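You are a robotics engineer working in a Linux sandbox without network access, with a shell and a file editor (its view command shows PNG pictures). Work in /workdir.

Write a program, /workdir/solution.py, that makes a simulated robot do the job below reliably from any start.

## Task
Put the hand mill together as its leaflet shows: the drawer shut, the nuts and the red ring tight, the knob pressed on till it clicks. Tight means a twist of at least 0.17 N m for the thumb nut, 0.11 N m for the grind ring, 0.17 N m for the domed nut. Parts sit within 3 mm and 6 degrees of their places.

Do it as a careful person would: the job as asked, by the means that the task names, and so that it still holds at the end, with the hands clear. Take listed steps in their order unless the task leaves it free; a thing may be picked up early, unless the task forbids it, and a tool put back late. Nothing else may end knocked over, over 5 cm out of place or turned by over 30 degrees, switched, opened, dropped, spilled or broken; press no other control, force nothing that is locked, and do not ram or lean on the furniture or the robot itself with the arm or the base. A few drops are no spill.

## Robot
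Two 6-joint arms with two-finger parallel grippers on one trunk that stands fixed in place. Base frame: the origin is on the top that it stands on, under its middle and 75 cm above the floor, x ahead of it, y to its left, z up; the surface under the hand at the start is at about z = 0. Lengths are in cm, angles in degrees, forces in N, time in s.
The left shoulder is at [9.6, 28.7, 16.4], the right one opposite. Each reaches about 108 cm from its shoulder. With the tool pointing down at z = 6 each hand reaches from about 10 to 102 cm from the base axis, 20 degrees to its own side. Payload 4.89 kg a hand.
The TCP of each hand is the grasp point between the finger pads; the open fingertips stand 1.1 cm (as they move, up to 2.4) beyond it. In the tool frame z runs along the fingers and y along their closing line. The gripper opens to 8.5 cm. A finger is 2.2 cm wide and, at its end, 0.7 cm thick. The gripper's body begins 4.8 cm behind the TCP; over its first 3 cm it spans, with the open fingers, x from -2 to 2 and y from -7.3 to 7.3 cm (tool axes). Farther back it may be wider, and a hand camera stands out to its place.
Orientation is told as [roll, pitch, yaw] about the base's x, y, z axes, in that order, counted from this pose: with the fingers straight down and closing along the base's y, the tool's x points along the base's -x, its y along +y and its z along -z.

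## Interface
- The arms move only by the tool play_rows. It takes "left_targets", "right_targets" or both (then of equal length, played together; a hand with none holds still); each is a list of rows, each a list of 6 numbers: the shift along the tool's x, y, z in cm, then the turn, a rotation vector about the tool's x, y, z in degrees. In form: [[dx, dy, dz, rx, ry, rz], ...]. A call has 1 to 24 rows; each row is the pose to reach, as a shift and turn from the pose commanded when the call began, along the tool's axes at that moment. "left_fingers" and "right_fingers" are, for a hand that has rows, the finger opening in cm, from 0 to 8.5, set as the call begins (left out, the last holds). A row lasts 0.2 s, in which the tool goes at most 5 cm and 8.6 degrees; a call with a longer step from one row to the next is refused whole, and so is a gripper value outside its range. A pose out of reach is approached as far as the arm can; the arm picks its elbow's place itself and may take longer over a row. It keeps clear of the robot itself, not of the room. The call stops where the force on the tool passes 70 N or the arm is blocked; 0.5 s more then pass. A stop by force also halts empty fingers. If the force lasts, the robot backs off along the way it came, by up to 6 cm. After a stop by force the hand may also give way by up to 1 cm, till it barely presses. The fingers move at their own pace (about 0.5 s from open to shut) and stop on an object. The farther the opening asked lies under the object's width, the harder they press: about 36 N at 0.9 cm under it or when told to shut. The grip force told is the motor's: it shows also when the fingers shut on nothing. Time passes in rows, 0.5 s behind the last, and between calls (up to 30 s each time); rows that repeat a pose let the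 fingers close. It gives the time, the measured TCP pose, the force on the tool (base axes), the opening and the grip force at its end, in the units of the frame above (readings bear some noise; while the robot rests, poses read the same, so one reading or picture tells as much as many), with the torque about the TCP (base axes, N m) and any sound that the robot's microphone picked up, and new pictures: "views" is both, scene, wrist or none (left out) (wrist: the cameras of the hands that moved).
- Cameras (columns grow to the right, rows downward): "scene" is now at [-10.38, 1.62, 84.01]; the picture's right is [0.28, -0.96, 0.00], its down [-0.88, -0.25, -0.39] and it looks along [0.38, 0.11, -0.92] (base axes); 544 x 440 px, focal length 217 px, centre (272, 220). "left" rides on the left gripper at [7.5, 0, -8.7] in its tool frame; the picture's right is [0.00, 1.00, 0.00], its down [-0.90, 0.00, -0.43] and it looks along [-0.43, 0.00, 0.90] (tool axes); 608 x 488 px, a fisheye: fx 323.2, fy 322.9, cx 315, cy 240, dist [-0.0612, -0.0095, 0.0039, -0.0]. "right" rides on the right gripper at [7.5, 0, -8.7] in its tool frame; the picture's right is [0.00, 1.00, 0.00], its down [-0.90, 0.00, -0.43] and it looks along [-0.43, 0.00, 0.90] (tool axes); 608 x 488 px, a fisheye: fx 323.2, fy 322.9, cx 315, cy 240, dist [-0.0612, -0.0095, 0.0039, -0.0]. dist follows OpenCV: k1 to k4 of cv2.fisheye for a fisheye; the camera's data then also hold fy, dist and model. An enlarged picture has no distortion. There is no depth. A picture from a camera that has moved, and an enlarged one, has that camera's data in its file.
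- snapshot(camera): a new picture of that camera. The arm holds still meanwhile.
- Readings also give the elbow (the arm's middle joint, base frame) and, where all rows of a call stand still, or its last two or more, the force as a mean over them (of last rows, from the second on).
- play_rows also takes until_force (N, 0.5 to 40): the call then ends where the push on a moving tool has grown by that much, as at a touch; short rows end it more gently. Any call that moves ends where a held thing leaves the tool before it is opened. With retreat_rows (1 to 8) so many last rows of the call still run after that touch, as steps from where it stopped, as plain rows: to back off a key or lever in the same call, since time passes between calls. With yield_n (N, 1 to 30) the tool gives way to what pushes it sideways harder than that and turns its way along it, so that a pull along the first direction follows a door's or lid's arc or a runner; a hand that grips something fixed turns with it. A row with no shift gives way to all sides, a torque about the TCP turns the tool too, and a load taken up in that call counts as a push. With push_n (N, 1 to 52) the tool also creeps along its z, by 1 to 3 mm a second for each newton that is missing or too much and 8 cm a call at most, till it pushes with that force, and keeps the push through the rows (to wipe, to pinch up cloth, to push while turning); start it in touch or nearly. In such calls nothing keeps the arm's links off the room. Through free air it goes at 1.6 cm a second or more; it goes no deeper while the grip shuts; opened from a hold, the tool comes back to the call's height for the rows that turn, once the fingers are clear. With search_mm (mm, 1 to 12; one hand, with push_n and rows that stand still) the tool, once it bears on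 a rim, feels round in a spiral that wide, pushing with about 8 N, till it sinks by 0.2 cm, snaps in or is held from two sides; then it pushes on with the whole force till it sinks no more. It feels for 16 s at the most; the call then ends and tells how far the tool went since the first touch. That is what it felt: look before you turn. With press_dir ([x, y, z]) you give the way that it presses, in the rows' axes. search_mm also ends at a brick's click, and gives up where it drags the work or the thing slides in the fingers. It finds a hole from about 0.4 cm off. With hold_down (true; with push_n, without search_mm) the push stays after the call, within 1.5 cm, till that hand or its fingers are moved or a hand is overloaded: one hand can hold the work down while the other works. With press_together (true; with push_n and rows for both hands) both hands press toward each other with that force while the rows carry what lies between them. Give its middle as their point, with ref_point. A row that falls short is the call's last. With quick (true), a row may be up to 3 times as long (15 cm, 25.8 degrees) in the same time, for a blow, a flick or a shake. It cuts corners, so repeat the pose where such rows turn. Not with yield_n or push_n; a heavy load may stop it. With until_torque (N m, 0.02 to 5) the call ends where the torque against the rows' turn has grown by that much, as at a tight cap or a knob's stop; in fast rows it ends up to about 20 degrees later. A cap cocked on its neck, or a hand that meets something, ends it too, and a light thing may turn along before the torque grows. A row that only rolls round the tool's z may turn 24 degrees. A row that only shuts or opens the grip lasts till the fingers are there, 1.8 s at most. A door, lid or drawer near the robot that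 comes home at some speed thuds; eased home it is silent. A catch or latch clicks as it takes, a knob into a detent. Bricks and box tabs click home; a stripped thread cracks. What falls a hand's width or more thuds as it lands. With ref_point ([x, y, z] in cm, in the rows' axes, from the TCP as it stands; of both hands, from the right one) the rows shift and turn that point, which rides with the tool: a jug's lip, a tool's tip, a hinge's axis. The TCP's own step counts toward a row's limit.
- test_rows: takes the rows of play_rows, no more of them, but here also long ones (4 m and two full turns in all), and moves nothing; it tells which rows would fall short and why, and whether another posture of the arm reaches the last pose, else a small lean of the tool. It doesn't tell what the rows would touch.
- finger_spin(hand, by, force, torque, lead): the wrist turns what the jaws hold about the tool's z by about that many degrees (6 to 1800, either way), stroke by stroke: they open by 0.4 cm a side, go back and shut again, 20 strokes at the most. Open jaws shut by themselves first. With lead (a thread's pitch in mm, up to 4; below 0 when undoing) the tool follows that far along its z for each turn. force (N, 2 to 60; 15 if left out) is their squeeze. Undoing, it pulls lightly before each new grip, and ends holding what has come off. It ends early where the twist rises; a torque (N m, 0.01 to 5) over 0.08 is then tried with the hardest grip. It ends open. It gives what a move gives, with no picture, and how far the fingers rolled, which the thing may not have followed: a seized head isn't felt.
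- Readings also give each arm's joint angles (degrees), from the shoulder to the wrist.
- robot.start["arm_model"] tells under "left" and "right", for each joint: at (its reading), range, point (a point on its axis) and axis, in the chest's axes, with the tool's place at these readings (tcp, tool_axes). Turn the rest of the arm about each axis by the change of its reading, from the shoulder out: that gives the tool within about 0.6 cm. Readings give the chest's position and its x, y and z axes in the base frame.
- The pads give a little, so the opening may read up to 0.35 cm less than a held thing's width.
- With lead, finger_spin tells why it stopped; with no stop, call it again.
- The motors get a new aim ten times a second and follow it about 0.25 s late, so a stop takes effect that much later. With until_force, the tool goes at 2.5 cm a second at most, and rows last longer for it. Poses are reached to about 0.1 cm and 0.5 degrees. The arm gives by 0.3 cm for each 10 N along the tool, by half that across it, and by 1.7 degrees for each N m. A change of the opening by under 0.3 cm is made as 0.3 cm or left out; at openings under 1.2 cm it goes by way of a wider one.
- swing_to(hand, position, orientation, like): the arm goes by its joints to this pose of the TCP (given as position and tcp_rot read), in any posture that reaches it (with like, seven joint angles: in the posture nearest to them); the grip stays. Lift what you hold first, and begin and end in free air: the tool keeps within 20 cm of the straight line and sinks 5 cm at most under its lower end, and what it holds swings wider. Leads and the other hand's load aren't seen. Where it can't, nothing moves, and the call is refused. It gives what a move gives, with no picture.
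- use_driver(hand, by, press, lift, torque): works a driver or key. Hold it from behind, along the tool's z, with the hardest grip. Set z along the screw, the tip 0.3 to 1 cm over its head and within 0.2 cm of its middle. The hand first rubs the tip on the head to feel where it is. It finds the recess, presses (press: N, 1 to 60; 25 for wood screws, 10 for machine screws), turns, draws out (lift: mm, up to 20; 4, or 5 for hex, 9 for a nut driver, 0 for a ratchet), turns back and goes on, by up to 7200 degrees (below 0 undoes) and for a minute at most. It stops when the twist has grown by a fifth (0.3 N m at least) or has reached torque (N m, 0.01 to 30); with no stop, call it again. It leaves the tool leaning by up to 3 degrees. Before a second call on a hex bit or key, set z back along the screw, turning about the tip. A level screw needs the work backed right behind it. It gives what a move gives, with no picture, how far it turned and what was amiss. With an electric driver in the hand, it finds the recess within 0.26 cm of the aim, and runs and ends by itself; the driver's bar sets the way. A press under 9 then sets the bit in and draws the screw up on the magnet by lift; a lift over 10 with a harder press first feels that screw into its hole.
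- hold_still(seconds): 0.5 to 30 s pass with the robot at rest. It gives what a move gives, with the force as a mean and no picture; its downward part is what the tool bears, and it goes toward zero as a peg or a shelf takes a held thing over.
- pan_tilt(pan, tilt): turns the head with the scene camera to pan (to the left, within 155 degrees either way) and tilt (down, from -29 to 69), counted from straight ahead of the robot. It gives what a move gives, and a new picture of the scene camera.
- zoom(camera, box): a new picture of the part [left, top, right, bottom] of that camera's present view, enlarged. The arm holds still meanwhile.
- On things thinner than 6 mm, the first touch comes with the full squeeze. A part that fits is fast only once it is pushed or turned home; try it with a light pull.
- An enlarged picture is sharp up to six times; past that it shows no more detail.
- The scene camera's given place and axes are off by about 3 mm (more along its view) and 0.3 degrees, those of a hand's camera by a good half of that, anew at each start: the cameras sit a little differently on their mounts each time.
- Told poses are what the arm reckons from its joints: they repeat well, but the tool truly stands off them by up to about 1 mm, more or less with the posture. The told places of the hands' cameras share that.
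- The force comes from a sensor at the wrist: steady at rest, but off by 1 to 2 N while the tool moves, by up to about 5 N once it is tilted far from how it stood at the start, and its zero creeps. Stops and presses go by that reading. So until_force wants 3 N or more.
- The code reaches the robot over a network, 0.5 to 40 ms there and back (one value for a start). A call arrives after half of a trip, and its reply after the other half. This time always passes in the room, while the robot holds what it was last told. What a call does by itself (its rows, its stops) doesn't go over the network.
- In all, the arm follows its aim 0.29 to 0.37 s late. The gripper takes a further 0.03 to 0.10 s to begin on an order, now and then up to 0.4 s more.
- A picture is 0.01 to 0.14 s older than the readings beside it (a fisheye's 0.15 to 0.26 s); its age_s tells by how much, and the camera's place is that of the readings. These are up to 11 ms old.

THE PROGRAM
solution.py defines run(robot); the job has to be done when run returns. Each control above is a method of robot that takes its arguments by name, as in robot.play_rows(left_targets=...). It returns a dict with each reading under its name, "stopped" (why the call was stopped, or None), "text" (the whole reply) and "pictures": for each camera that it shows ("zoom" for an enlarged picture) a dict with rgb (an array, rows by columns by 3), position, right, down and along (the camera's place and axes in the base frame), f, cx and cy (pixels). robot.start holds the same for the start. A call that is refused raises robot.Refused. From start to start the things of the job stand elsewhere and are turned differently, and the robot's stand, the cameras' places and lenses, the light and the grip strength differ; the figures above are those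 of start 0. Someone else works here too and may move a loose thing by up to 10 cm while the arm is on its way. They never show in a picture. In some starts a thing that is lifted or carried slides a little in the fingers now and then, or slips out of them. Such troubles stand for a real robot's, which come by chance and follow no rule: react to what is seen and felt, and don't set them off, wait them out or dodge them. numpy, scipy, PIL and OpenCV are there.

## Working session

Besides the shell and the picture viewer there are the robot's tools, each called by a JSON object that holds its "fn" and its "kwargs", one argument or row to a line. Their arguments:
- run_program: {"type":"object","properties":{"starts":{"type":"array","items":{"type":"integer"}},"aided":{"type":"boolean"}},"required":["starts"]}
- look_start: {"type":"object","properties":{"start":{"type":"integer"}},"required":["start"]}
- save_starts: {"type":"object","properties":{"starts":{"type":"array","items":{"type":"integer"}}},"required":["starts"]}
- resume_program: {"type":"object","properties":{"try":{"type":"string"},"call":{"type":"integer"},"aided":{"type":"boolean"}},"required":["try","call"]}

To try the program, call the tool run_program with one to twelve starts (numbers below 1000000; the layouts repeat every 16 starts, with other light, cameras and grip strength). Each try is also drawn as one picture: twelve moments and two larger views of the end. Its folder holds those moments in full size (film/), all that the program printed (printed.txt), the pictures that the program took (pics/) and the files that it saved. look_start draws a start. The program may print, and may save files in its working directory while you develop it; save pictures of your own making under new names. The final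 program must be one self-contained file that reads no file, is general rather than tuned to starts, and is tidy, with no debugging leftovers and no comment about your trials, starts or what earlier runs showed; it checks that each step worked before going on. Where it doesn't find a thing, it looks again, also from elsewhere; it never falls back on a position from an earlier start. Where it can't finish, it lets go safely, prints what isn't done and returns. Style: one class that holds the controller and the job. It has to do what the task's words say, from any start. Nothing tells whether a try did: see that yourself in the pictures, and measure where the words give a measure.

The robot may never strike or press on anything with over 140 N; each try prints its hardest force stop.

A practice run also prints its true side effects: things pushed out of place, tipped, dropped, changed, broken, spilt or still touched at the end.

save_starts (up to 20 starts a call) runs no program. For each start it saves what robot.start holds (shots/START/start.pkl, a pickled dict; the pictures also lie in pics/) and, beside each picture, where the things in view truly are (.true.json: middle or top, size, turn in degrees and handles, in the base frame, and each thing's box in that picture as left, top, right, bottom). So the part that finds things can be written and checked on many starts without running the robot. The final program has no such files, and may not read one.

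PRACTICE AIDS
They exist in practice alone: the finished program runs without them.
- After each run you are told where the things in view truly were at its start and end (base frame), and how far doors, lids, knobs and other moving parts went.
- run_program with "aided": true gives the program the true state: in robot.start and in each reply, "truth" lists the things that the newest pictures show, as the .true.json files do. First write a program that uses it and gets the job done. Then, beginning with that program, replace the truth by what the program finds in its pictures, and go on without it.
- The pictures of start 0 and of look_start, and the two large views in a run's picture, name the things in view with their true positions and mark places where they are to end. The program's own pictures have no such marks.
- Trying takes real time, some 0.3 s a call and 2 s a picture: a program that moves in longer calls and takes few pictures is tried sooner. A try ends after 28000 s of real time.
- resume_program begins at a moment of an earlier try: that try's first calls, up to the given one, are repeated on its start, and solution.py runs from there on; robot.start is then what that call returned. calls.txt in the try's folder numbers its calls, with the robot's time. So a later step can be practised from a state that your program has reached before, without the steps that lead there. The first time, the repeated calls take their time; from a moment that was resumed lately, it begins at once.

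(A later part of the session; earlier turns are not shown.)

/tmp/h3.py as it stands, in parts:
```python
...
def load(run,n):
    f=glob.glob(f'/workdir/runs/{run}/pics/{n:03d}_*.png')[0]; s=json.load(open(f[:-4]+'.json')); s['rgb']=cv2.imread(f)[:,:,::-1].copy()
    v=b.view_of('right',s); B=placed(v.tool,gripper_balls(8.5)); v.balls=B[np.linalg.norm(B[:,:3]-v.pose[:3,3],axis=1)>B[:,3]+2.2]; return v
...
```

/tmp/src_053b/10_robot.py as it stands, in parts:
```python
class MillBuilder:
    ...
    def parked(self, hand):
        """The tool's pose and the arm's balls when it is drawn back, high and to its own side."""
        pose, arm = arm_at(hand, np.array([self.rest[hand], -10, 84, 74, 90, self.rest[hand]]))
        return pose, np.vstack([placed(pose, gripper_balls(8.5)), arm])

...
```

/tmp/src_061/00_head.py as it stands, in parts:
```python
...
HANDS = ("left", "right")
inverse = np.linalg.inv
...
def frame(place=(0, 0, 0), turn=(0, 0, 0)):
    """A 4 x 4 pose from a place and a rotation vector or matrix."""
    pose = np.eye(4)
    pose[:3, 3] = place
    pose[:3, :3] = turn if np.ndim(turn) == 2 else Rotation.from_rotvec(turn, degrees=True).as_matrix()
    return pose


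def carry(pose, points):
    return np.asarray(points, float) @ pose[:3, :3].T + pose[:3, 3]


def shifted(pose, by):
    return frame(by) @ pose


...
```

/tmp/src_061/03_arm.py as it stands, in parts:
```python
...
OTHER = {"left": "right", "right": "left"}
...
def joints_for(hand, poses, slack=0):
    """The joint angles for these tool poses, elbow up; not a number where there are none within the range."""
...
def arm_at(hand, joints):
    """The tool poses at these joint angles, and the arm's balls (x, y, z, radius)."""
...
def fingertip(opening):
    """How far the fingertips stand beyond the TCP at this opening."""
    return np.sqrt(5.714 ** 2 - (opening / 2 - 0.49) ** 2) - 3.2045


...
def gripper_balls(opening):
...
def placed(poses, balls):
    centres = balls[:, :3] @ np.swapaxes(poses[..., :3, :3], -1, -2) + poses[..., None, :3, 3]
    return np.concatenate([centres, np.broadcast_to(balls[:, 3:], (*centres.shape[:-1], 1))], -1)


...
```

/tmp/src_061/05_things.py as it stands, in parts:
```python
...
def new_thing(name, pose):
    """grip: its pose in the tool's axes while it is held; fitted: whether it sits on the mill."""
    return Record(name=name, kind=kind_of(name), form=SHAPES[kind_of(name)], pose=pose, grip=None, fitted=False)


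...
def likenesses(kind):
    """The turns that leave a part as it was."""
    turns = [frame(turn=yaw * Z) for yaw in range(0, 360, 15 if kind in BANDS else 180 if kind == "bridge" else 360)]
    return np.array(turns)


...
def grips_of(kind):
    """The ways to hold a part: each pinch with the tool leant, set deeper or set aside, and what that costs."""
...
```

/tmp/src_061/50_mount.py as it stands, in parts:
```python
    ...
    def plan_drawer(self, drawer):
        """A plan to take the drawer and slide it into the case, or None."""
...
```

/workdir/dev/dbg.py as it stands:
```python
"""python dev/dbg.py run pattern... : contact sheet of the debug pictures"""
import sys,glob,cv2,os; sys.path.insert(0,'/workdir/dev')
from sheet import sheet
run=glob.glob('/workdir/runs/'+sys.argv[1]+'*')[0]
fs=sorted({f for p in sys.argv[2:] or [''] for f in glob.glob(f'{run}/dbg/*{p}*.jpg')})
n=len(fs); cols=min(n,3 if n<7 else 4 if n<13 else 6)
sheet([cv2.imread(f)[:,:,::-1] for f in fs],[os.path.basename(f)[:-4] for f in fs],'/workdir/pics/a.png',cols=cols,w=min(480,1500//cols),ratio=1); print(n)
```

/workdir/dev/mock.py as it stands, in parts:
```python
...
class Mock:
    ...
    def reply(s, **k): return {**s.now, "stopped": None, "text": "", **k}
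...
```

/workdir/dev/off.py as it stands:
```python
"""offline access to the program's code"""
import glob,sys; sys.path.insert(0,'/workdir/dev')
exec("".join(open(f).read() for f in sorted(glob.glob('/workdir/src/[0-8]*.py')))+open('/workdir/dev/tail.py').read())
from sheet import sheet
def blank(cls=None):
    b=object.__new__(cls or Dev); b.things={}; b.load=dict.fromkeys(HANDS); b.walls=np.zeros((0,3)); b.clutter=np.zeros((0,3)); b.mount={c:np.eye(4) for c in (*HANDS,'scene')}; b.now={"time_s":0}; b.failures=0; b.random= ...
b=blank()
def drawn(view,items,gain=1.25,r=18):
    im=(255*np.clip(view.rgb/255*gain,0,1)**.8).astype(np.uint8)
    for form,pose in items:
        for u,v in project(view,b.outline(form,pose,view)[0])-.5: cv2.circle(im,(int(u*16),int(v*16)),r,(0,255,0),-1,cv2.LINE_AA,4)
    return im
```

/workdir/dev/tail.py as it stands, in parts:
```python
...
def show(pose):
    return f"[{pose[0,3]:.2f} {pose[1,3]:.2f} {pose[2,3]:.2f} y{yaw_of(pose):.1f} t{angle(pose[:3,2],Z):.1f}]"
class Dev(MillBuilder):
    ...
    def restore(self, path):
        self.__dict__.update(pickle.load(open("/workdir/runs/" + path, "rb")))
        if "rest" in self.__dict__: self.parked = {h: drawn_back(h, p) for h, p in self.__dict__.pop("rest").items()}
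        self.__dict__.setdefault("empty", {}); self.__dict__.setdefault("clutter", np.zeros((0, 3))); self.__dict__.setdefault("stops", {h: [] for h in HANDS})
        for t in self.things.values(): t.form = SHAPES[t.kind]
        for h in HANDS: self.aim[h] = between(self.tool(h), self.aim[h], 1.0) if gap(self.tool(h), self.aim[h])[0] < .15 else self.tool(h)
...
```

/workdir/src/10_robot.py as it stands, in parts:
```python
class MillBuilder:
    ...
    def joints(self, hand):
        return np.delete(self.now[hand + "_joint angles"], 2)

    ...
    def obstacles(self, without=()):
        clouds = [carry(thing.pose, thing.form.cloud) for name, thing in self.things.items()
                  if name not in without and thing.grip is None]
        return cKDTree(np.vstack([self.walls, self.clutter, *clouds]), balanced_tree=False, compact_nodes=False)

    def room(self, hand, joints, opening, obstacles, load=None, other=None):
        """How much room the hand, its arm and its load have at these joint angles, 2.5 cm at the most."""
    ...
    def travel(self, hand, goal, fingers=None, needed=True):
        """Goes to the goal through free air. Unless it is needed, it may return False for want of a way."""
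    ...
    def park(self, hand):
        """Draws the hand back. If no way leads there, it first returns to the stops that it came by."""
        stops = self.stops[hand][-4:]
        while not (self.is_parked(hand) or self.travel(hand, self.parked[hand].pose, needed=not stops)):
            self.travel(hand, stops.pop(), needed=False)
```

```bash
cd /workdir; cat >> dev/off.py <<'E'
def mocked(path,start):
    from mock import Mock
    m=Mock(globals(),start); b=Dev(m); d=pickle.load(open('/workdir/runs/'+path,'rb'))
    for h in HANDS: m.put(h,d['aim'][h])
    b.now=m.reply(); b.restore(path); b.keep=b.trace=b.save=lambda *a,**k:None
    return b,m
E
cat > /tmp/r169.py <<'E'
exec(open('/workdir/dev/off.py').read())
b,m=mocked('063_start169/state_3.pkl',9)
print({n:show(t.pose) for n,t in b.things.items()})
p=b.plan_drawer(b.things['drawer']); print(show(p.take))
b.park('left'); m.log.clear()
print(show(b.aim['right']),b.joints('right'))
b.travel('right',shifted(p.take,6.5*Z),p.opening)
case=cKDTree(carry(b.things['case'].pose,b.things['case'].form.cloud))
for k,(h,P,o) in enumerate(m.log):
    j=joints_for(h,[P])[0]; _,arm=arm_at(h,j); g=placed(P,gripper_balls(round(p.opening,1))); g8=placed(P,gripper_balls(8.5))
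    f=lambda B:(case.query(B[:,:3])[0]-B[:,3]).min()
    print(k+1,P[:3,3],j.round(),'arm %.1f grip %.1f open %.1f'%(f(arm),f(g),f(g8)))
E
python /tmp/r169.py
```

```text
{'case': '[31.63 11.09 -0.01 y-93.4 t0.1]', 'board': '[22.92 -13.20 0.00 y-77.7 t0.0]', 'leaflet': '[63.49 11.29 13.19 y0.5 t60.1]', 'spindle': '[29.95 -19.82 0.41 y-110.9 t0.1]', 'drawer': '[27.60 26.71 -0.04 y-75.9 t0.1]', 'hopper': '[46.29 30.53 0.00 y169.1 t0.0]', 'ring': '[50.33 20.30 -0.01 y102.1 t0.0]', 'bridge': '[24.52 40.49 0.05 y-103.9 t0.0]', 'burr': '[43.10 16.10 0.01 y-103.9 t0.0]', 'knob': '[15.53 -16.64 1.40 y46.2 t0.0]', 'first nut': '[42.91 -24.85 -0.00 y165.9 t0.0]', 'second nut': '[17.83 -26.49 -0.00 y166.0 t0.0]', 'collar': '[45.25 5.29 -0.02 y-69.7 t0.0]', 'cone': '[25.09 -5.83 1.43 y-156.4 t0.0]', 'dome': '[45.33 -19.54 -0.01 y-129.5 t0.0]', 'spring': '[39.43 -3.62 -0.00 y93.6 t0.0]', 'crank': '[50.57 -0.92 0.02 y-140.0 t0.0]'}
[25.94 21.85 5.07 y-165.9 t179.9]
[46.28 -28.60 44.86 y180.0 t180.0] [  0.02 -10.01  84.    73.96  90.03   0.05]
1 [ 47.8  -25.12  43.  ] [ 5. -7. 84. 77. 90.  4.] arm 31.6 grip 42.9 open 41.4
2 [ 48.89 -21.31  40.99] [ 9. -4. 85. 81. 90.  7.] arm 32.5 grip 39.5 open 38.1
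3 [ 49.26 -19.31  39.94] [12. -2. 85. 82. 90.  9.] arm 33.0 grip 37.7 open 36.4
4 [ 49.5  -17.25  38.85] [14. -1. 85. 84. 90. 11.] arm 33.5 grip 35.9 open 34.6
5 [ 49.62 -15.15  37.73] [16.  1. 85. 86. 90. 13.] arm 34.0 grip 34.0 open 32.8
6 [ 49.6  -13.    36.57] [19.  2. 85. 87. 90. 15.] arm 34.5 grip 32.0 open 30.9
7 [ 49.45 -10.82  35.39] [21.  4. 85. 89. 90. 16.] arm 35.1 grip 30.0 open 29.1
8 [49.16 -8.62 34.18] [24.  5. 86. 90. 90. 18.] arm 35.7 grip 28.0 open 27.2
9 [48.72 -6.41 32.93] [26.  7. 86. 92. 90. 20.] arm 36.2 grip 25.9 open 25.3
10 [48.15 -4.19 31.66] [28.  8. 86. 94. 90. 22.] arm 34.2 grip 23.8 open 23.4
11 [47.43 -1.98 30.37] [31. 10. 86. 95. 90. 24.] arm 32.2 grip 21.7 open 21.5
12 [46.57  0.21 29.04] [33. 11. 86. 97. 90. 25.] arm 30.3 grip 19.6 open 19.7
13 [45.57  2.38 27.7 ] [35. 13. 86. 99. 90. 27.] arm 28.4 grip 17.6 open 18.0
14 [44.42  4.51 26.32] [ 38.  14.  86. 100.  90.  29.] arm 26.5 grip 15.6 open 16.5
15 [43.14  6.59 24.93] [ 40.  16.  87. 102.  90.  31.] arm 24.7 grip 13.8 open 14.8
16 [41.72  8.63 23.52] [ 42.  17.  87. 104.  90.  33.] arm 23.0 grip 12.1 open 12.2
17 [40.17 10.59 22.08] [ 45.  19.  87. 105.  90.  34.] arm 21.3 grip 10.3 open 9.7
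18 [38.48 12.49 20.63] [ 47.  20.  87. 107.  90.  36.] arm 19.1 grip 7.5 open 7.4
19 [36.67 14.3  19.16] [ 49.  22.  87. 109.  90.  38.] arm 17.0 grip 4.7 open 5.6
20 [34.74 16.02 17.67] [ 52.  23.  87. 110.  90.  40.] arm 15.1 grip 2.1 open 4.7
21 [32.7  17.65 16.16] [ 54.  25.  87. 112.  90.  42.] arm 13.5 grip -0.0 open 3.4
22 [30.54 19.16 14.65] [ 56.  26.  88. 114.  90.  43.] arm 12.2 grip 0.8 open 1.0
23 [28.29 20.57 13.12] [ 59.  28.  88. 115.  90.  45.] arm 11.4 grip 2.4 open 1.0
24 [27.11 21.21 12.34] [ 60.  28.  88. 116.  90.  46.] arm 11.1 grip 3.2 open 2.1
25 [25.94 21.85 11.57] [ 61.  29.  88. 117.  90.  47.] arm 11.1 grip 3.3 open 2.9
26 [25.94 21.85 11.57] [ 61.  29.  88. 117.  90.  47.] arm 11.1 grip 3.3 open 2.9
```

```bash
cd /workdir; cat > /tmp/r162.py <<'E'
exec(open('/workdir/dev/off.py').read())
b,m=mocked('063_start162/state_16.pkl',2)
d=pickle.load(open(sorted(glob.glob('runs/063_start162/dbg/*judge_dome.pkl'))[-4],'rb')); P=d['found'].pose; print(show(P))
t=b.things['dome']=new_thing('dome',P); B=b.things['board'].pose; print(show(B),carry(inverse(B),carry(P,t.form.middle)), show(b.things['case'].pose))
obs=b.obstacles(); n=0; best=[]
for g in grips_of('dome'):
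    poses=P@likenesses('dome')@g.pose; poses=poses[poses[:,2,2]<-0.3]
    if not len(poses): continue
    for h in HANDS:
        shut=frame((0,0,fingertip(g.width)-fingertip(g.width+.7)))
        r=b.room(h,joints_for(h,poses@shut),g.width+.7,obs,None,b.parked[OTHER[h]].balls)
        best.append((r.max(),h,g.lean,g.cost,g.width,poses[r.argmax()][:3,2]))
for x in sorted(best,key=lambda x:-x[0])[:12]: print(x)
E
python /tmp/r162.py; python dev/dbg.py 063_start162 _589_ _592_ _610_ _661_
```

```text
[28.67 -1.73 1.73 y12.4 t160.2]
[37.58 -6.64 0.00 y-92.6 t0.0] [-4.22 -9.05  0.93] [26.54 14.63 0.02 y94.7 t0.0]
(np.float64(0.009117608525819443), 'right', -165, 1.525, 2.35, array([-0.18, -0.37, -0.91]))
(np.float64(0.009117608525819443), 'right', 165, 1.525, 2.35, array([-0.18, -0.37, -0.91]))
(np.float64(0.009117608503257713), 'left', 165, 1.525, 2.35, array([-0.18, -0.37, -0.91]))
(np.float64(0.009117608503257324), 'left', -165, 1.525, 2.35, array([-0.18, -0.37, -0.91]))
(np.float64(0.0022605564124927313), 'right', -180, 1.25, 2.35, array([ 0.07, -0.33, -0.94]))
(np.float64(-0.007690080944735889), 'right', -165, 1.25, 2.35, array([ 0.32, -0.26, -0.91]))
(np.float64(-0.007690080944735889), 'right', 165, 1.25, 2.35, array([ 0.32, -0.26, -0.91]))
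(np.float64(-0.030065858259277323), 'right', 135, 1.525, 2.35, array([ 0.74, -0.08, -0.67]))
(np.float64(-0.030065858259283984), 'right', -135, 1.525, 2.35, array([ 0.74, -0.08, -0.67]))
(np.float64(-0.031352886811049974), 'right', 150, 1.525, 2.35, array([ 0.44,  0.04, -0.9 ]))
(np.float64(-0.03198601068889673), 'right', -165, 1.525, 2.35, array([ 0.3 , -0.2 , -0.93]))
(np.float64(-0.03198601068889678), 'right', 165, 1.525, 2.35, array([ 0.3 , -0.2 , -0.93]))
7
```

View /workdir/pics/a.png

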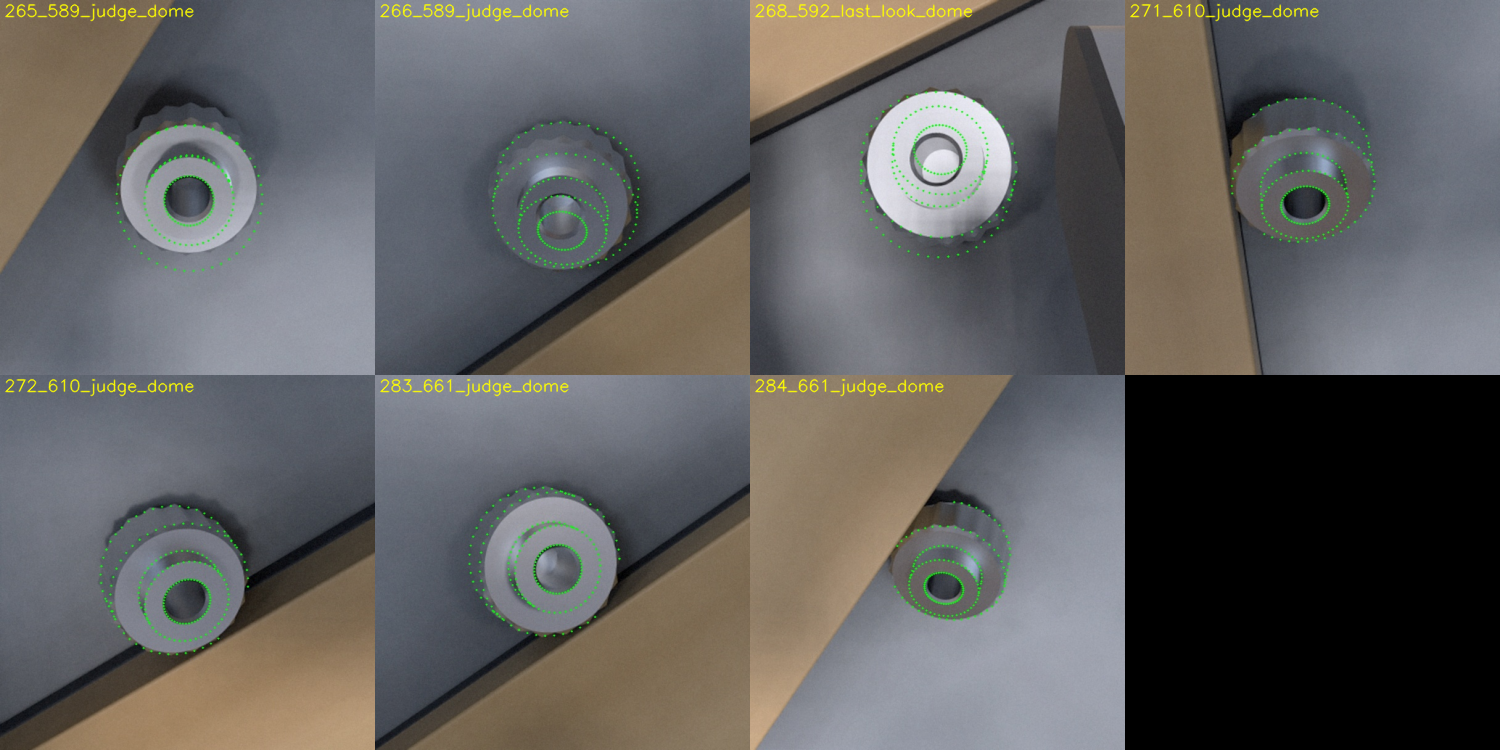

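```bash
cd /workdir; wc -l src/*; cat src/10_robot*
```

```text
   257 src/00_head.py
   131 src/03_arm.py
   217 src/05_things.py
   196 src/10_robot.py
   248 src/20_fit.py
   225 src/25_find.py
   184 src/30_survey.py
   216 src/40_grip.py
   238 src/50_mount.py
   220 src/55_screw.py
   152 src/60_job.py
  2284 total
class MillBuilder:
    """The controller of both arms, and the job."""

    def __init__(self, robot):
        self.robot, self.now = robot, robot.start
        self.aim = {hand: self.tool(hand) for hand in HANDS}
        self.load = dict.fromkeys(HANDS)
        self.mount = {camera: np.eye(4) for camera in (*HANDS, "scene")}
        self.grey = {camera: np.full(3, 105.0) for camera in self.mount}
        self.lens = {camera: self.view_of(camera, shot) for camera, shot in robot.start["pictures"].items()}
        self.parked = {hand: drawn_back(hand, min(self.joints(hand)[0], 0)) for hand in HANDS}
        self.way_out, self.stops = dict.fromkeys(HANDS), {hand: [] for hand in HANDS}
        self.things, self.last_seen, self.empty = {}, {}, {}
        self.walls, self.clutter, self.right_edge = np.zeros((0, 3)), np.zeros((0, 3)), np.inf
        self.bay, self.crank_yaw, self.heard = None, 0, ""
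        self.failures, self.random = 0, np.random.default_rng(0)

    def whim(self, count=None):
        """Random costs that grow once a step has failed twice, so that the next try goes another way."""
        return self.random.uniform(0, 0.7 * max(self.failures - 1, 0), count)

    # ---------------------------------------------------------------- readings and plain moves
    def call(self, control, **arguments):
        reply = getattr(self.robot, control)(**arguments)
        self.heard += "".join(row for row in reply["text"].splitlines() if row.startswith("heard"))
        if "left_position" in reply:
            self.now = reply
        return reply

    def tool(self, hand):
        turn = Rotation.from_euler("xyz", self.now[hand + "_tcp_rot"], degrees=True).as_matrix()
        return frame(self.now[hand + "_position"], turn * [-1, 1, -1])

    def joints(self, hand):
        return np.delete(self.now[hand + "_joint angles"], 2)

    def opening(self, hand):
        return float(np.clip(self.now[hand + "_opening"], 0, 8.5))

    def force(self, hand):
        return np.array(self.now[hand + "_ft_force"])

    def play(self, hand, poses, fingers=None, **options):
        """Takes the tool through the poses. Returns why it stopped early, or None."""
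        if fingers is not None:
            options[hand + "_fingers"] = float(np.clip(fingers, 0, 8.5))
        for first in range(0, len(poses), 24):
            steps = inverse(self.aim[hand]) @ np.array(poses[first:first + 24])
            rows = [[*map(float, step[:3, 3]), *map(float, turn_of(step))] for step in steps]
            stopped = self.call("play_rows", **{hand + "_targets": rows}, **options)["stopped"]
            goal, there = self.aim[hand] @ steps[-1], self.tool(hand)
            arrived = not stopped and "push_n" not in options and np.less(gap(goal, there), (0.5, 2)).all()
            self.aim[hand] = between(there, goal, 0.7) if arrived else there
            if stopped:
                return stopped
        return None

    def glide(self, hand, goal, step=4.0, **options):
        return self.play(hand, [*line(self.aim[hand], goal, step), goal], **options)

    def nudge(self, hand, by, step=4.0, **options):
        return self.glide(hand, shifted(self.aim[hand], by), step, **options)

    def set_fingers(self, hand, opening):
        self.play(hand, [self.aim[hand]] * 3, opening)

    # ---------------------------------------------------------------- keeping clear
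    def body(self, hand):
        """The balls of an arm as it stands."""
        gripper = placed(self.tool(hand), gripper_balls(round(self.opening(hand), 1)))
        return np.vstack([gripper, arm_at(hand, self.joints(hand))[1]])

    def obstacles(self, without=()):
        clouds = [carry(thing.pose, thing.form.cloud) for name, thing in self.things.items()
                  if name not in without and thing.grip is None]
        return cKDTree(np.vstack([self.walls, self.clutter, *clouds]), balanced_tree=False, compact_nodes=False)

    def room(self, hand, joints, opening, obstacles, load=None, other=None):
        """How much room the hand, its arm and its load have at these joint angles, 2.5 cm at the most."""
        room, valid = np.full(len(joints), -9.0), np.isfinite(joints).all(-1)
        if not valid.any():
            return room
        poses, arm = arm_at(hand, joints[valid])
        gripper = gripper_balls(round(opening, 1))
        gripper = gripper + np.outer(0.05 * np.maximum(-gripper[:, 2] - 2, 0), [0, 0, 0, 1])
        small, large = placed(poses, gripper[gripper[:, 3] < 1.3]), placed(poses, gripper[gripper[:, 3] >= 1.3])
        held, rooms = [] if load is None else [placed(poses, load)], [np.full(len(poses), 2.5)]
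        for balls in (small, large, *held, arm + ARM_BERTH):
            near = obstacles.query(balls[..., :3], distance_upper_bound=balls[..., 3].max() + 2.5)[0]
            rooms.append((np.minimum(near, balls[..., 2]) - balls[..., 3]).min(1))
        hand_balls = np.concatenate([small[:, ::5], large[:, ::2], *held], 1)
        moving = np.concatenate([hand_balls, arm[:, SHOULDER_BALLS:]], 1)
        beside = BASES if other is None else np.vstack([BASES, other[other[:, 3] > 0.5][::2]])
        rooms += [apart(moving, MAST) + 1.0, apart(moving, beside) - 2.4, apart(hand_balls, arm[:, :UPPER_BALLS]) - 2.2]
        room[valid] = np.min(rooms, 0)
        return room

    def carried(self, hand):
        """The balls of what the hand holds, in the tool's axes."""
        thing = self.load[hand]
        return None if thing is None else placed(thing.grip, load_balls(thing.kind))

    def over_mill(self, hand, poses):
        """How much, from 0 to 1, the hand's load hangs over the mill, where a fall would do most harm."""
        if self.load[hand] is None:
            return 0.0
        return 1 - ramp(np.linalg.norm((poses - self.things["case"].pose)[..., :2, 3], axis=-1), 5, 11)

    @staticmethod
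    def shaft(hand, pose, room_on):
        """Joint angles, each with its room, that lead straight up from the pose, or aside from what hangs over it."""
        def step_to(steps, least):
            way = joints_for(hand, [shifted(pose, step) for step in steps], slack=4)
            room = room_on(way)
            return room.max() > least and (steps[room.argmax()], way[room.argmax()], room.max())
        stops, found = [], step_to([0 * Z], -8)
        while found and len(stops) < 21:
            pose, stops = shifted(pose, found[0]), [*stops, found[1:]]
            found = (step_to([1.5 * Z], min(stops[0][1], 0.15) - 0.12)
                     or step_to(1.2 * heading(np.arange(0, 360, 45)), stops[-1][1] + 0.1))
        return stops

    def route(self, hand, goal, opening):
        """Joint angles that lead to the goal: straight up, across, straight down. None if no way is clear."""
        obstacles, other, load = self.obstacles(), self.body(OTHER[hand]), self.carried(hand)
        marks = np.array([[0, 0, 0, 0], [7, 0, -9, 0], [0, 6, -6, 0]])

        def room_on(way):
            return self.room(hand, way, opening, obstacles, load, other)

        def allowed(way, ends, growth):
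            """The room to ask for on the way: what there is at its ends, and more with the distance from them."""
            places = placed(arm_at(hand, np.vstack([way, *(end[0] for end in ends)]))[0], marks)
            return np.min([room - 0.1 + growth * np.linalg.norm(places[:-2] - place, axis=-1).max(1)
                           for (_, room), place in zip(ends, places[-2:])], 0)
        shafts = [self.shaft(hand, pose, room_on) for pose in (self.aim[hand], goal)]
        stops = [{min(k, len(shaft) - 1) for k in (0, 2, 5, 9, 14, 20) if shaft} for shaft in shafts]
        bends = np.vstack([np.zeros(6), np.outer((1, 2), (8, -14, 6, -8, 0, 0)),
                           np.random.default_rng(0).normal((-5, -10, -5, 0, 0, 0), (18, 12, 15, 15, 10, 25), (30, 6))])
        options = []
        for i, j, k in itertools.product(*stops, range(len(bends))):
            first, last = shafts[0][i][0], shafts[1][j][0]
            middle = (first + last) / 2 + bends[k]
            if np.less(JOINT_RANGE[0], middle).all() and np.less(middle, JOINT_RANGE[1]).all():
                length = np.abs([first - middle, last - middle]).max(1).sum()
                options.append((2 * (i + j + k) + length, i, j, middle))
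        best, lowest = None, np.inf
        for tried, (cost, i, j, middle) in enumerate(sorted(options, key=lambda option: option[0])):
            if cost >= lowest or (best is not None and tried > 60):
                break
            tops = shafts[0][i], shafts[1][j]
            way = np.vstack([np.linspace(a, b, int(np.abs(a - b).max() / 2.5) + 2)
                             for a, b in itertools.pairwise([tops[0][0], middle, tops[1][0]])])
            least = np.minimum(allowed(way, tops, 0.15), 0.8)
            if (room_on(way[2::5]) > least[2::5]).all() and ((room := room_on(way)) > least).all():
                cost += 40 * max((np.minimum(allowed(way, (shafts[0][0], shafts[1][0]), 0.1), 2.5) - room).max(), 0)
                cost += 8 * np.sum(self.over_mill(hand, arm_at(hand, way)[0]))
                if cost < lowest:
                    rise, fall = ([joints for joints, _ in shaft[:k + 1]] for shaft, k in zip(shafts, (i, j)))
                    best, lowest = np.vstack([rise, way, fall[::-1]]), cost
        return best

    def travel(self, hand, goal, fingers=None, needed=True):
        """Goes to the goal through free air. Unless it is needed, it may return False for want of a way."""
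        way = self.route(hand, goal, max(fingers or 0, self.opening(hand)))
        if way is None:
            if needed:
                raise RuntimeError(f"the {hand} hand has no clear way")
            return False
        poses, rows = arm_at(hand, way)[0], [self.aim[hand]]
        for pose, following in itertools.pairwise(poses):
            if np.greater(gap(rows[-1], following), (4.5, 7)).any():
                rows += list(line(rows[-1], pose, 4.5))
        rows += [*line(rows[-1], goal, 2.5), goal]
        self.way_out[hand] = None
        self.stops[hand].append(rows[0])
        stopped = self.play(hand, rows[1:], fingers)
        if stopped or np.greater(gap(self.tool(hand), goal), (1, 4)).any():
            raise RuntimeError(f"the {hand} hand did not arrive: {stopped}")
        self.way_out[hand] = goal[:3, 3]
        return True

    def back_out(self, hand):
        """Goes straight back to where the hand's last travel ended."""
        if self.way_out[hand] is not None:
            self.nudge(hand, self.way_out[hand] - self.aim[hand][:3, 3], 1.2)

    def is_parked(self, hand):
        return gap(self.tool(hand), self.parked[hand].pose)[0] < 3

    def park(self, hand):
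        """Draws the hand back. If no way leads there, it first returns to the stops that it came by."""
        stops = self.stops[hand][-4:]
        while not (self.is_parked(hand) or self.travel(hand, self.parked[hand].pose, needed=not stops)):
            self.travel(hand, stops.pop(), needed=False)
```

```bash
cd /workdir; cat src/50_mount*
```

```text
    # ---------------------------------------------------------------- bringing parts to the mill
    def seats(self, name):
        """The poses, in the case's axes, in which the part may come to rest on the mill."""
        x, height, above, _ = PLACES[name]
        yaw = self.crank_yaw if name in ("crank", "knob") else 0
        return frame(turn=yaw * Z) @ frame((x, 0, height + above)) @ likenesses(kind_of(name))

    def plan_seat(self, thing, hands=HANDS):
        """A plan to take the part to its place on the mill, or None. Only the spindle is taken however it lies."""
        if tilt_of(thing.pose) > 5 and thing.name != "spindle":
            return None
        steepest = 0 if thing.kind in (*THREADS, "knob") else 180
        goals = self.things["case"].pose @ self.seats(thing.name)
        return self.plan(thing, goals, steepest, hands) or self.plan(thing, goals)

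    def find_mill(self, hand, near, key):
        """Looks at the mill from about this tool pose, so that the key point shows, and corrects the mill's pose."""
        case, load = self.things["case"], self.load[hand]
        marks = np.vstack([key + 0.7 * heading(np.arange(0, 360, 45)),
                           carry(case.pose, [(x, y, DECK) for x in (-6.4, 0, 6.4) for y in (-6.4, 0, 6.4)]),
                           carry(case.pose, [(x, 0, POST_TIP) for x in (-POST, POST)])])
        obstacles, other, best, lowest = self.obstacles(), self.body(OTHER[hand]), None, np.inf
        for up, back in itertools.product((0, 3, 6, 10, 15), range(-12, 13, 3)):
            pose = shifted(near, up * Z - back * unit(near[:3, 0] * [1, 1, 0]))
            view = Record(**{**vars(self.lens[hand]), "pose": pose @ HAND_CAMERA})
            view.balls = placed(pose, gripper_balls(round(self.opening(hand), 1))[:-8])
            seen = self.in_sight(view, marks, [(load.form, pose @ load.grip, 0.3)] if load else [])
            cost = 3 * (1 - seen[:8].mean()) + 2 * (1 - seen[8:].mean()) + (up + abs(back)) / 25
            cost += self.over_mill(hand, pose) + self.whim() / 2
            if cost < lowest and self.room(hand, joints_for(hand, [pose]), self.opening(hand), obstacles,
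                                           self.carried(hand), other)[0] > 0.8:
                best, lowest = pose, cost
        if best is None or not self.travel(hand, best, needed=False):
            if load or not self.look(marks, 28, hands=[hand]):
                raise RuntimeError(f"the {hand} hand gets to no place to see the mill from")
        self.fit_mill(self.picture(hand, marks))

    def fit_mill(self, view):
        """Corrects the poses of the mill and of the spindle in it by a picture."""
        case, screens = self.things["case"], self.screens("case")
        give, reaches = (0.5, 0.5, 0.03, 0.03, 0.03, 2), (0.9, 0.6, 0.35, 0.2, 0.12, 0.08, 0.06)
        pose, share = self.fit(case.form, flat(case.pose), [view], give, reaches, screens)
        if share < 0.45:
            poses = [flat(case.pose) @ frame(turn=yaw * Z) for yaw in range(-18, 19, 2)]
            screens = self.screens("case", *PLACES)
            rough, = self.likeliest(case.form, poses, [view], screens, 0.12, grid_round((0, 0), 2.4, 0.2))
            moved = self.fit(case.form, rough, [view], give, reaches[2:], screens)
            pose, share = moved if moved[1] > max(share + 0.1, 0.4) else (pose, share)
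        self.trace("mill", case, [view], pose, share)
        if share < 0.25:
            self.forget(case)
            raise RuntimeError("the mill is not where it was")
        self.move_case(pose)
        spindle = self.things.get("spindle")
        if spindle and spindle.fitted:
            pose, share = self.fit(spindle.form, spindle.pose, [view], (0.03, 0.03, 0.02, 1.5, 1.5, 0),
                                   (0.6, 0.4, 0.25, 0.15, 0.08, 0.06), self.screens("spindle"), about=0.5 * Z)
            self.trace("tip", spindle, [view], pose, share)
            if share > 0.3:
                spindle.pose = pose

    def find_crank(self, hand):
        """Looks which way the crank points."""
        crank, case = self.things["crank"], self.things["case"]
        view = self.picture(hand, carry(crank.pose, crank.form.corners))
        poses = [turned(crank.pose, yaw * Z, crank.pose[:3, 3]) for yaw in range(-20, 21)]
        pose, = self.likeliest(crank.form, poses, [view], self.screens("crank"), 0.08)
        give, reaches = (0.05, 0.05, 0.05, 0.3, 0.5, 3), (0.3, 0.2, 0.1, 0.06)
        pose, share = self.fit(crank.form, pose, [view], give, reaches, self.screens("crank"))
        self.trace("crank", crank, [view], pose, share)
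        if share < 0.25:
            raise RuntimeError("the crank is not where it was")
        crank.pose, self.crank_yaw = pose, wrap(yaw_of(pose) - yaw_of(case.pose))

    def settle(self, hand, goal):
        """Lowers the held part to the goal. Where it bears on a rim, it is stirred under a light push, then made
        to feel round for its hole. Returns how far it stays above the goal."""
        left = self.lower(hand, goal)
        for stir, search in ((0.12 * heading(np.arange(0, 720, 60)), {}), ([0 * Z], {"search_mm": 3})):
            if left > 0.28:
                start = self.aim[hand]
                self.play(hand, [*(shifted(start, by) for by in stir), start], push_n=8, **search,
                          press_dir=[float(v) for v in -start[2, :3]])
                self.brief(hand, "felt")
                drift = (self.aim[hand] - start)[:3, 3] * [1, 1, 0]
                goal, self.way_out[hand] = shifted(goal, drift), self.way_out[hand] + drift
                left = self.lower(hand, goal)
        return left

    def bring(self, name, hands=HANDS):
        """Takes the part and lowers it onto its place on the mill. Returns the hand, which still holds it."""
        thing, plan = self.ready(name, functools.partial(self.plan_seat, hands=hands))
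        case, (_, _, above, entry) = self.things["case"], PLACES[name]
        hand, seat = plan.hand, inverse(case.pose) @ plan.put @ inverse(plan.grip.pose)
        self.say("plan", name, hand, "lean", plan.grip.lean, "cost", plan.grip.cost, show(plan.take), show(plan.put))
        self.take(thing, plan)
        for _ in range(3):
            top = shifted(case.pose @ seat, (entry - seat[2, 3]) * Z)
            self.find_mill(hand, shifted(top, 2 * Z) @ inverse(thing.grip), top[:3, 3])
            self.check_hold(hand)
            goal = case.pose @ seat
            if name == "knob":
                self.find_crank(hand)
                goal[:2, 3] = carry(self.things["crank"].pose, (CRANK_ARM, 0, 2))[:2]
            top = shifted(goal, (entry + 0.4 - seat[2, 3]) * Z)
            if entry == SPINDLE_TIP:
                top[:2, 3] = carry(self.things["spindle"].pose, 12.8 * Z)[:2]
            self.travel(hand, shifted(top, Z) @ inverse(thing.grip))
            self.glide(hand, top @ inverse(thing.grip), 0.5)
            left = self.settle(hand, goal)
            if -(0.9 if name == "knob" else 0.3 if thing.kind in THREADS else 0.3 + above) < left < 0.28:
                return hand
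            self.back_out(hand)
        raise RuntimeError(f"the {name} does not go onto its place")

    def leave(self, hand, height):
        """Lets go of the part, which then sits at this height on the mill, and draws back."""
        thing = self.load[hand]
        self.let_go(hand)
        thing.pose, thing.fitted = flat(thing.pose, height), True
        self.back_out(hand)

    def sits(self, name, least):
        """Looks from up to three sides whether at least this share of the part's edges shows at its place
        on the mill, and notes the part there if so. The crank may droop and swing a little."""
        case, form, views = self.things["case"], SHAPES[kind_of(name)], []
        seat, above = self.seats(name)[0], PLACES[name][2]
        swings = itertools.product(range(-8, 9, 2), (0, 4, 8, 12)) if name == "crank" else [(0, 0)]
        seats = [seat @ frame(turn=yaw * Z) @ frame(turn=droop * Y) for yaw, droop in swings]
        shifts = np.vstack([grid_round((0, 0), 0.25, 0.06) + up * Z for up in np.arange(-0.1 - above, 0.25, 0.1)])
        for _ in range(3):
            if not (view := self.look(carry(case.pose @ seat, form.corners), 22 + form.size, [name], views)):
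                break
            views.append(view)
            self.fit_mill(self.picture(view.camera, carry(case.pose, case.form.corners)))
            pose, = self.likeliest(form, case.pose @ seats, [view], self.screens(name), 0.03, shifts)
            pose, share = self.fit(form, pose, [view], (0.05, 0.05, 0.05, 1, 1, 0), (0.08, 0.06), self.screens(name))
            self.trace("sits", new_thing(name, case.pose @ seat), [view], pose, share)
            if share > least:
                height = PLACES[name][1] + above * (kind_of(name) in THREADS)
                self.things.setdefault(name, new_thing(name, flat(pose, height))).fitted = True
                return True
        return False

    def put_on(self, name):
        """Puts the part on the mill unless it is there, and sees that it stays."""
        if not self.located(name).fitted:
            self.leave(self.bring(name), PLACES[name][1])
            if not self.sits(name, 0.42):
                self.forget(self.things[name])
                raise RuntimeError(f"the {name} has not stayed in its place")

    # ---------------------------------------------------------------- the drawer
    def pusher(self, y):
        """The pose in which the corner of the shut fingers stands at this y before the case, at the drawer's knob."""
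        case = self.things["case"].pose
        return hand_pose(carry(case, (0, y, FLOOR + 1.8)), yaw_of(case) + 90, -20) @ frame((1.05, 0, -2.3))

    def pushing_hand(self):
        """A hand that has room to push the drawer shut, or None."""
        for hand in sorted(HANDS, key=self.is_parked):
            joints = joints_for(hand, [self.pusher(y) for y in (-14, -11, -8)])
            if self.room(hand, joints, 0, self.obstacles(["drawer"]), None, self.parked[OTHER[hand]].balls).min() > 0.3:
                return hand
        return None

    def plan_drawer(self, drawer):
        """A plan to take the drawer and slide it into the case, or None."""
        case = self.things["case"].pose
        plan = self.plan(drawer, case @ frame((0, -5.2, FLOOR + 0.2))[None])
        if plan:
            joints = joints_for(plan.hand, [shifted(plan.put, -back * case[:3, 1]) for back in (3.4, 6.8)])
            other = self.parked[OTHER[plan.hand]].balls
            if self.room(plan.hand, joints, 0.4, self.obstacles(["drawer"]), None, other).min() > 0.3:
                return plan
        return None

    def insert_drawer(self):
        """Carries the drawer by a side wall as far into the case as the fingers allow."""
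        drawer, plan = self.ready("drawer", self.plan_drawer)
        hand, case = plan.hand, self.things["case"]
        self.say("plan drawer", hand, "lean", plan.grip.lean, show(plan.take), show(plan.put))

        def at(y, up=0):
            return case.pose @ frame((0, y, FLOOR + 0.2 + up)) @ inverse(drawer.grip)
        self.take(drawer, plan)
        for _ in range(3):
            self.find_mill(hand, at(-12, 8), carry(case.pose, (0, -6.4, DECK)))
            self.travel(hand, at(-12))
            self.check_hold(hand)
            self.glide(hand, at(-12))
            for force in (4, 4.5, 5):
                self.glide(hand, at(-5.2), 0.3, until_force=force)
                self.brief(hand, "drawer in")
                if gap(self.tool(hand), at(-5.2))[0] < 0.4:
                    self.fit_mill(self.picture(hand, carry(case.pose, case.form.corners)))
                if gap(self.tool(hand), at(-5.2))[0] < 0.4 and self.holds(hand):
                    self.let_go(hand, 1.2)
                    drawer.fitted = True
                    self.nudge(hand, 10 * Z, 2)
                    self.way_out[hand] = None
                    return
            self.back_out(hand)
        raise RuntimeError("the drawer does not go into the case")

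    def drawer_gap(self, hand):
        """Looks how far the drawer and its knob stand out of the shut place. Unless they show clearly,
        they count as far out."""
        drawer, case = self.things["drawer"], self.things["case"]
        self.find_mill(hand, shifted(self.pusher(-14), 6 * Z), carry(case.pose, (0, -6.4, 3)))
        view = self.picture(hand, carry(case.pose, [(x, y, z) for x in (-6, 6) for y in (-13, -5) for z in (0, 6)]))
        gaps, forms = np.arange(0, 6.5, 0.1), (drawer.form, shape(*drawer.form.solids[-2:]))
        poses = [case.pose @ DRAWER_SHUT @ frame(-out * Y) for out in gaps]
        scores = [sum(self.agreement(form, pose, [view], self.screens("drawer"), 0.04)[0] for form in forms)
                  for pose in poses]
        best = np.argmax(scores) if max(scores) > 0.33 else -1
        self.trace("drawer gap", drawer, [view], poses[best], max(scores))
        drawer.pose = poses[best]
        return gaps[best]

    def shut_drawer(self):
        """Pushes the drawer by its knob till it is seen to be shut."""
        hand = self.pushing_hand() or min(HANDS, key=lambda hand: self.is_parked(hand) + 3 * self.whim())
        self.park(OTHER[hand])
        for _ in range(3):
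            out = self.drawer_gap(hand)
            if out < 0.15:
                return
            if self.pushing_hand() != hand:
                raise RuntimeError("there is no room to push the drawer")
            self.travel(hand, self.pusher(-8.5 - out), 0)
            self.glide(hand, self.pusher(-7.6), 0.3, until_force=8)
            self.glide(hand, self.pusher(-6.75), 0.1, until_force=8)
            self.brief(hand, "pushed")
            self.things["drawer"].pose = self.things["case"].pose @ DRAWER_SHUT
            self.back_out(hand)
        raise RuntimeError("the drawer does not shut")
```

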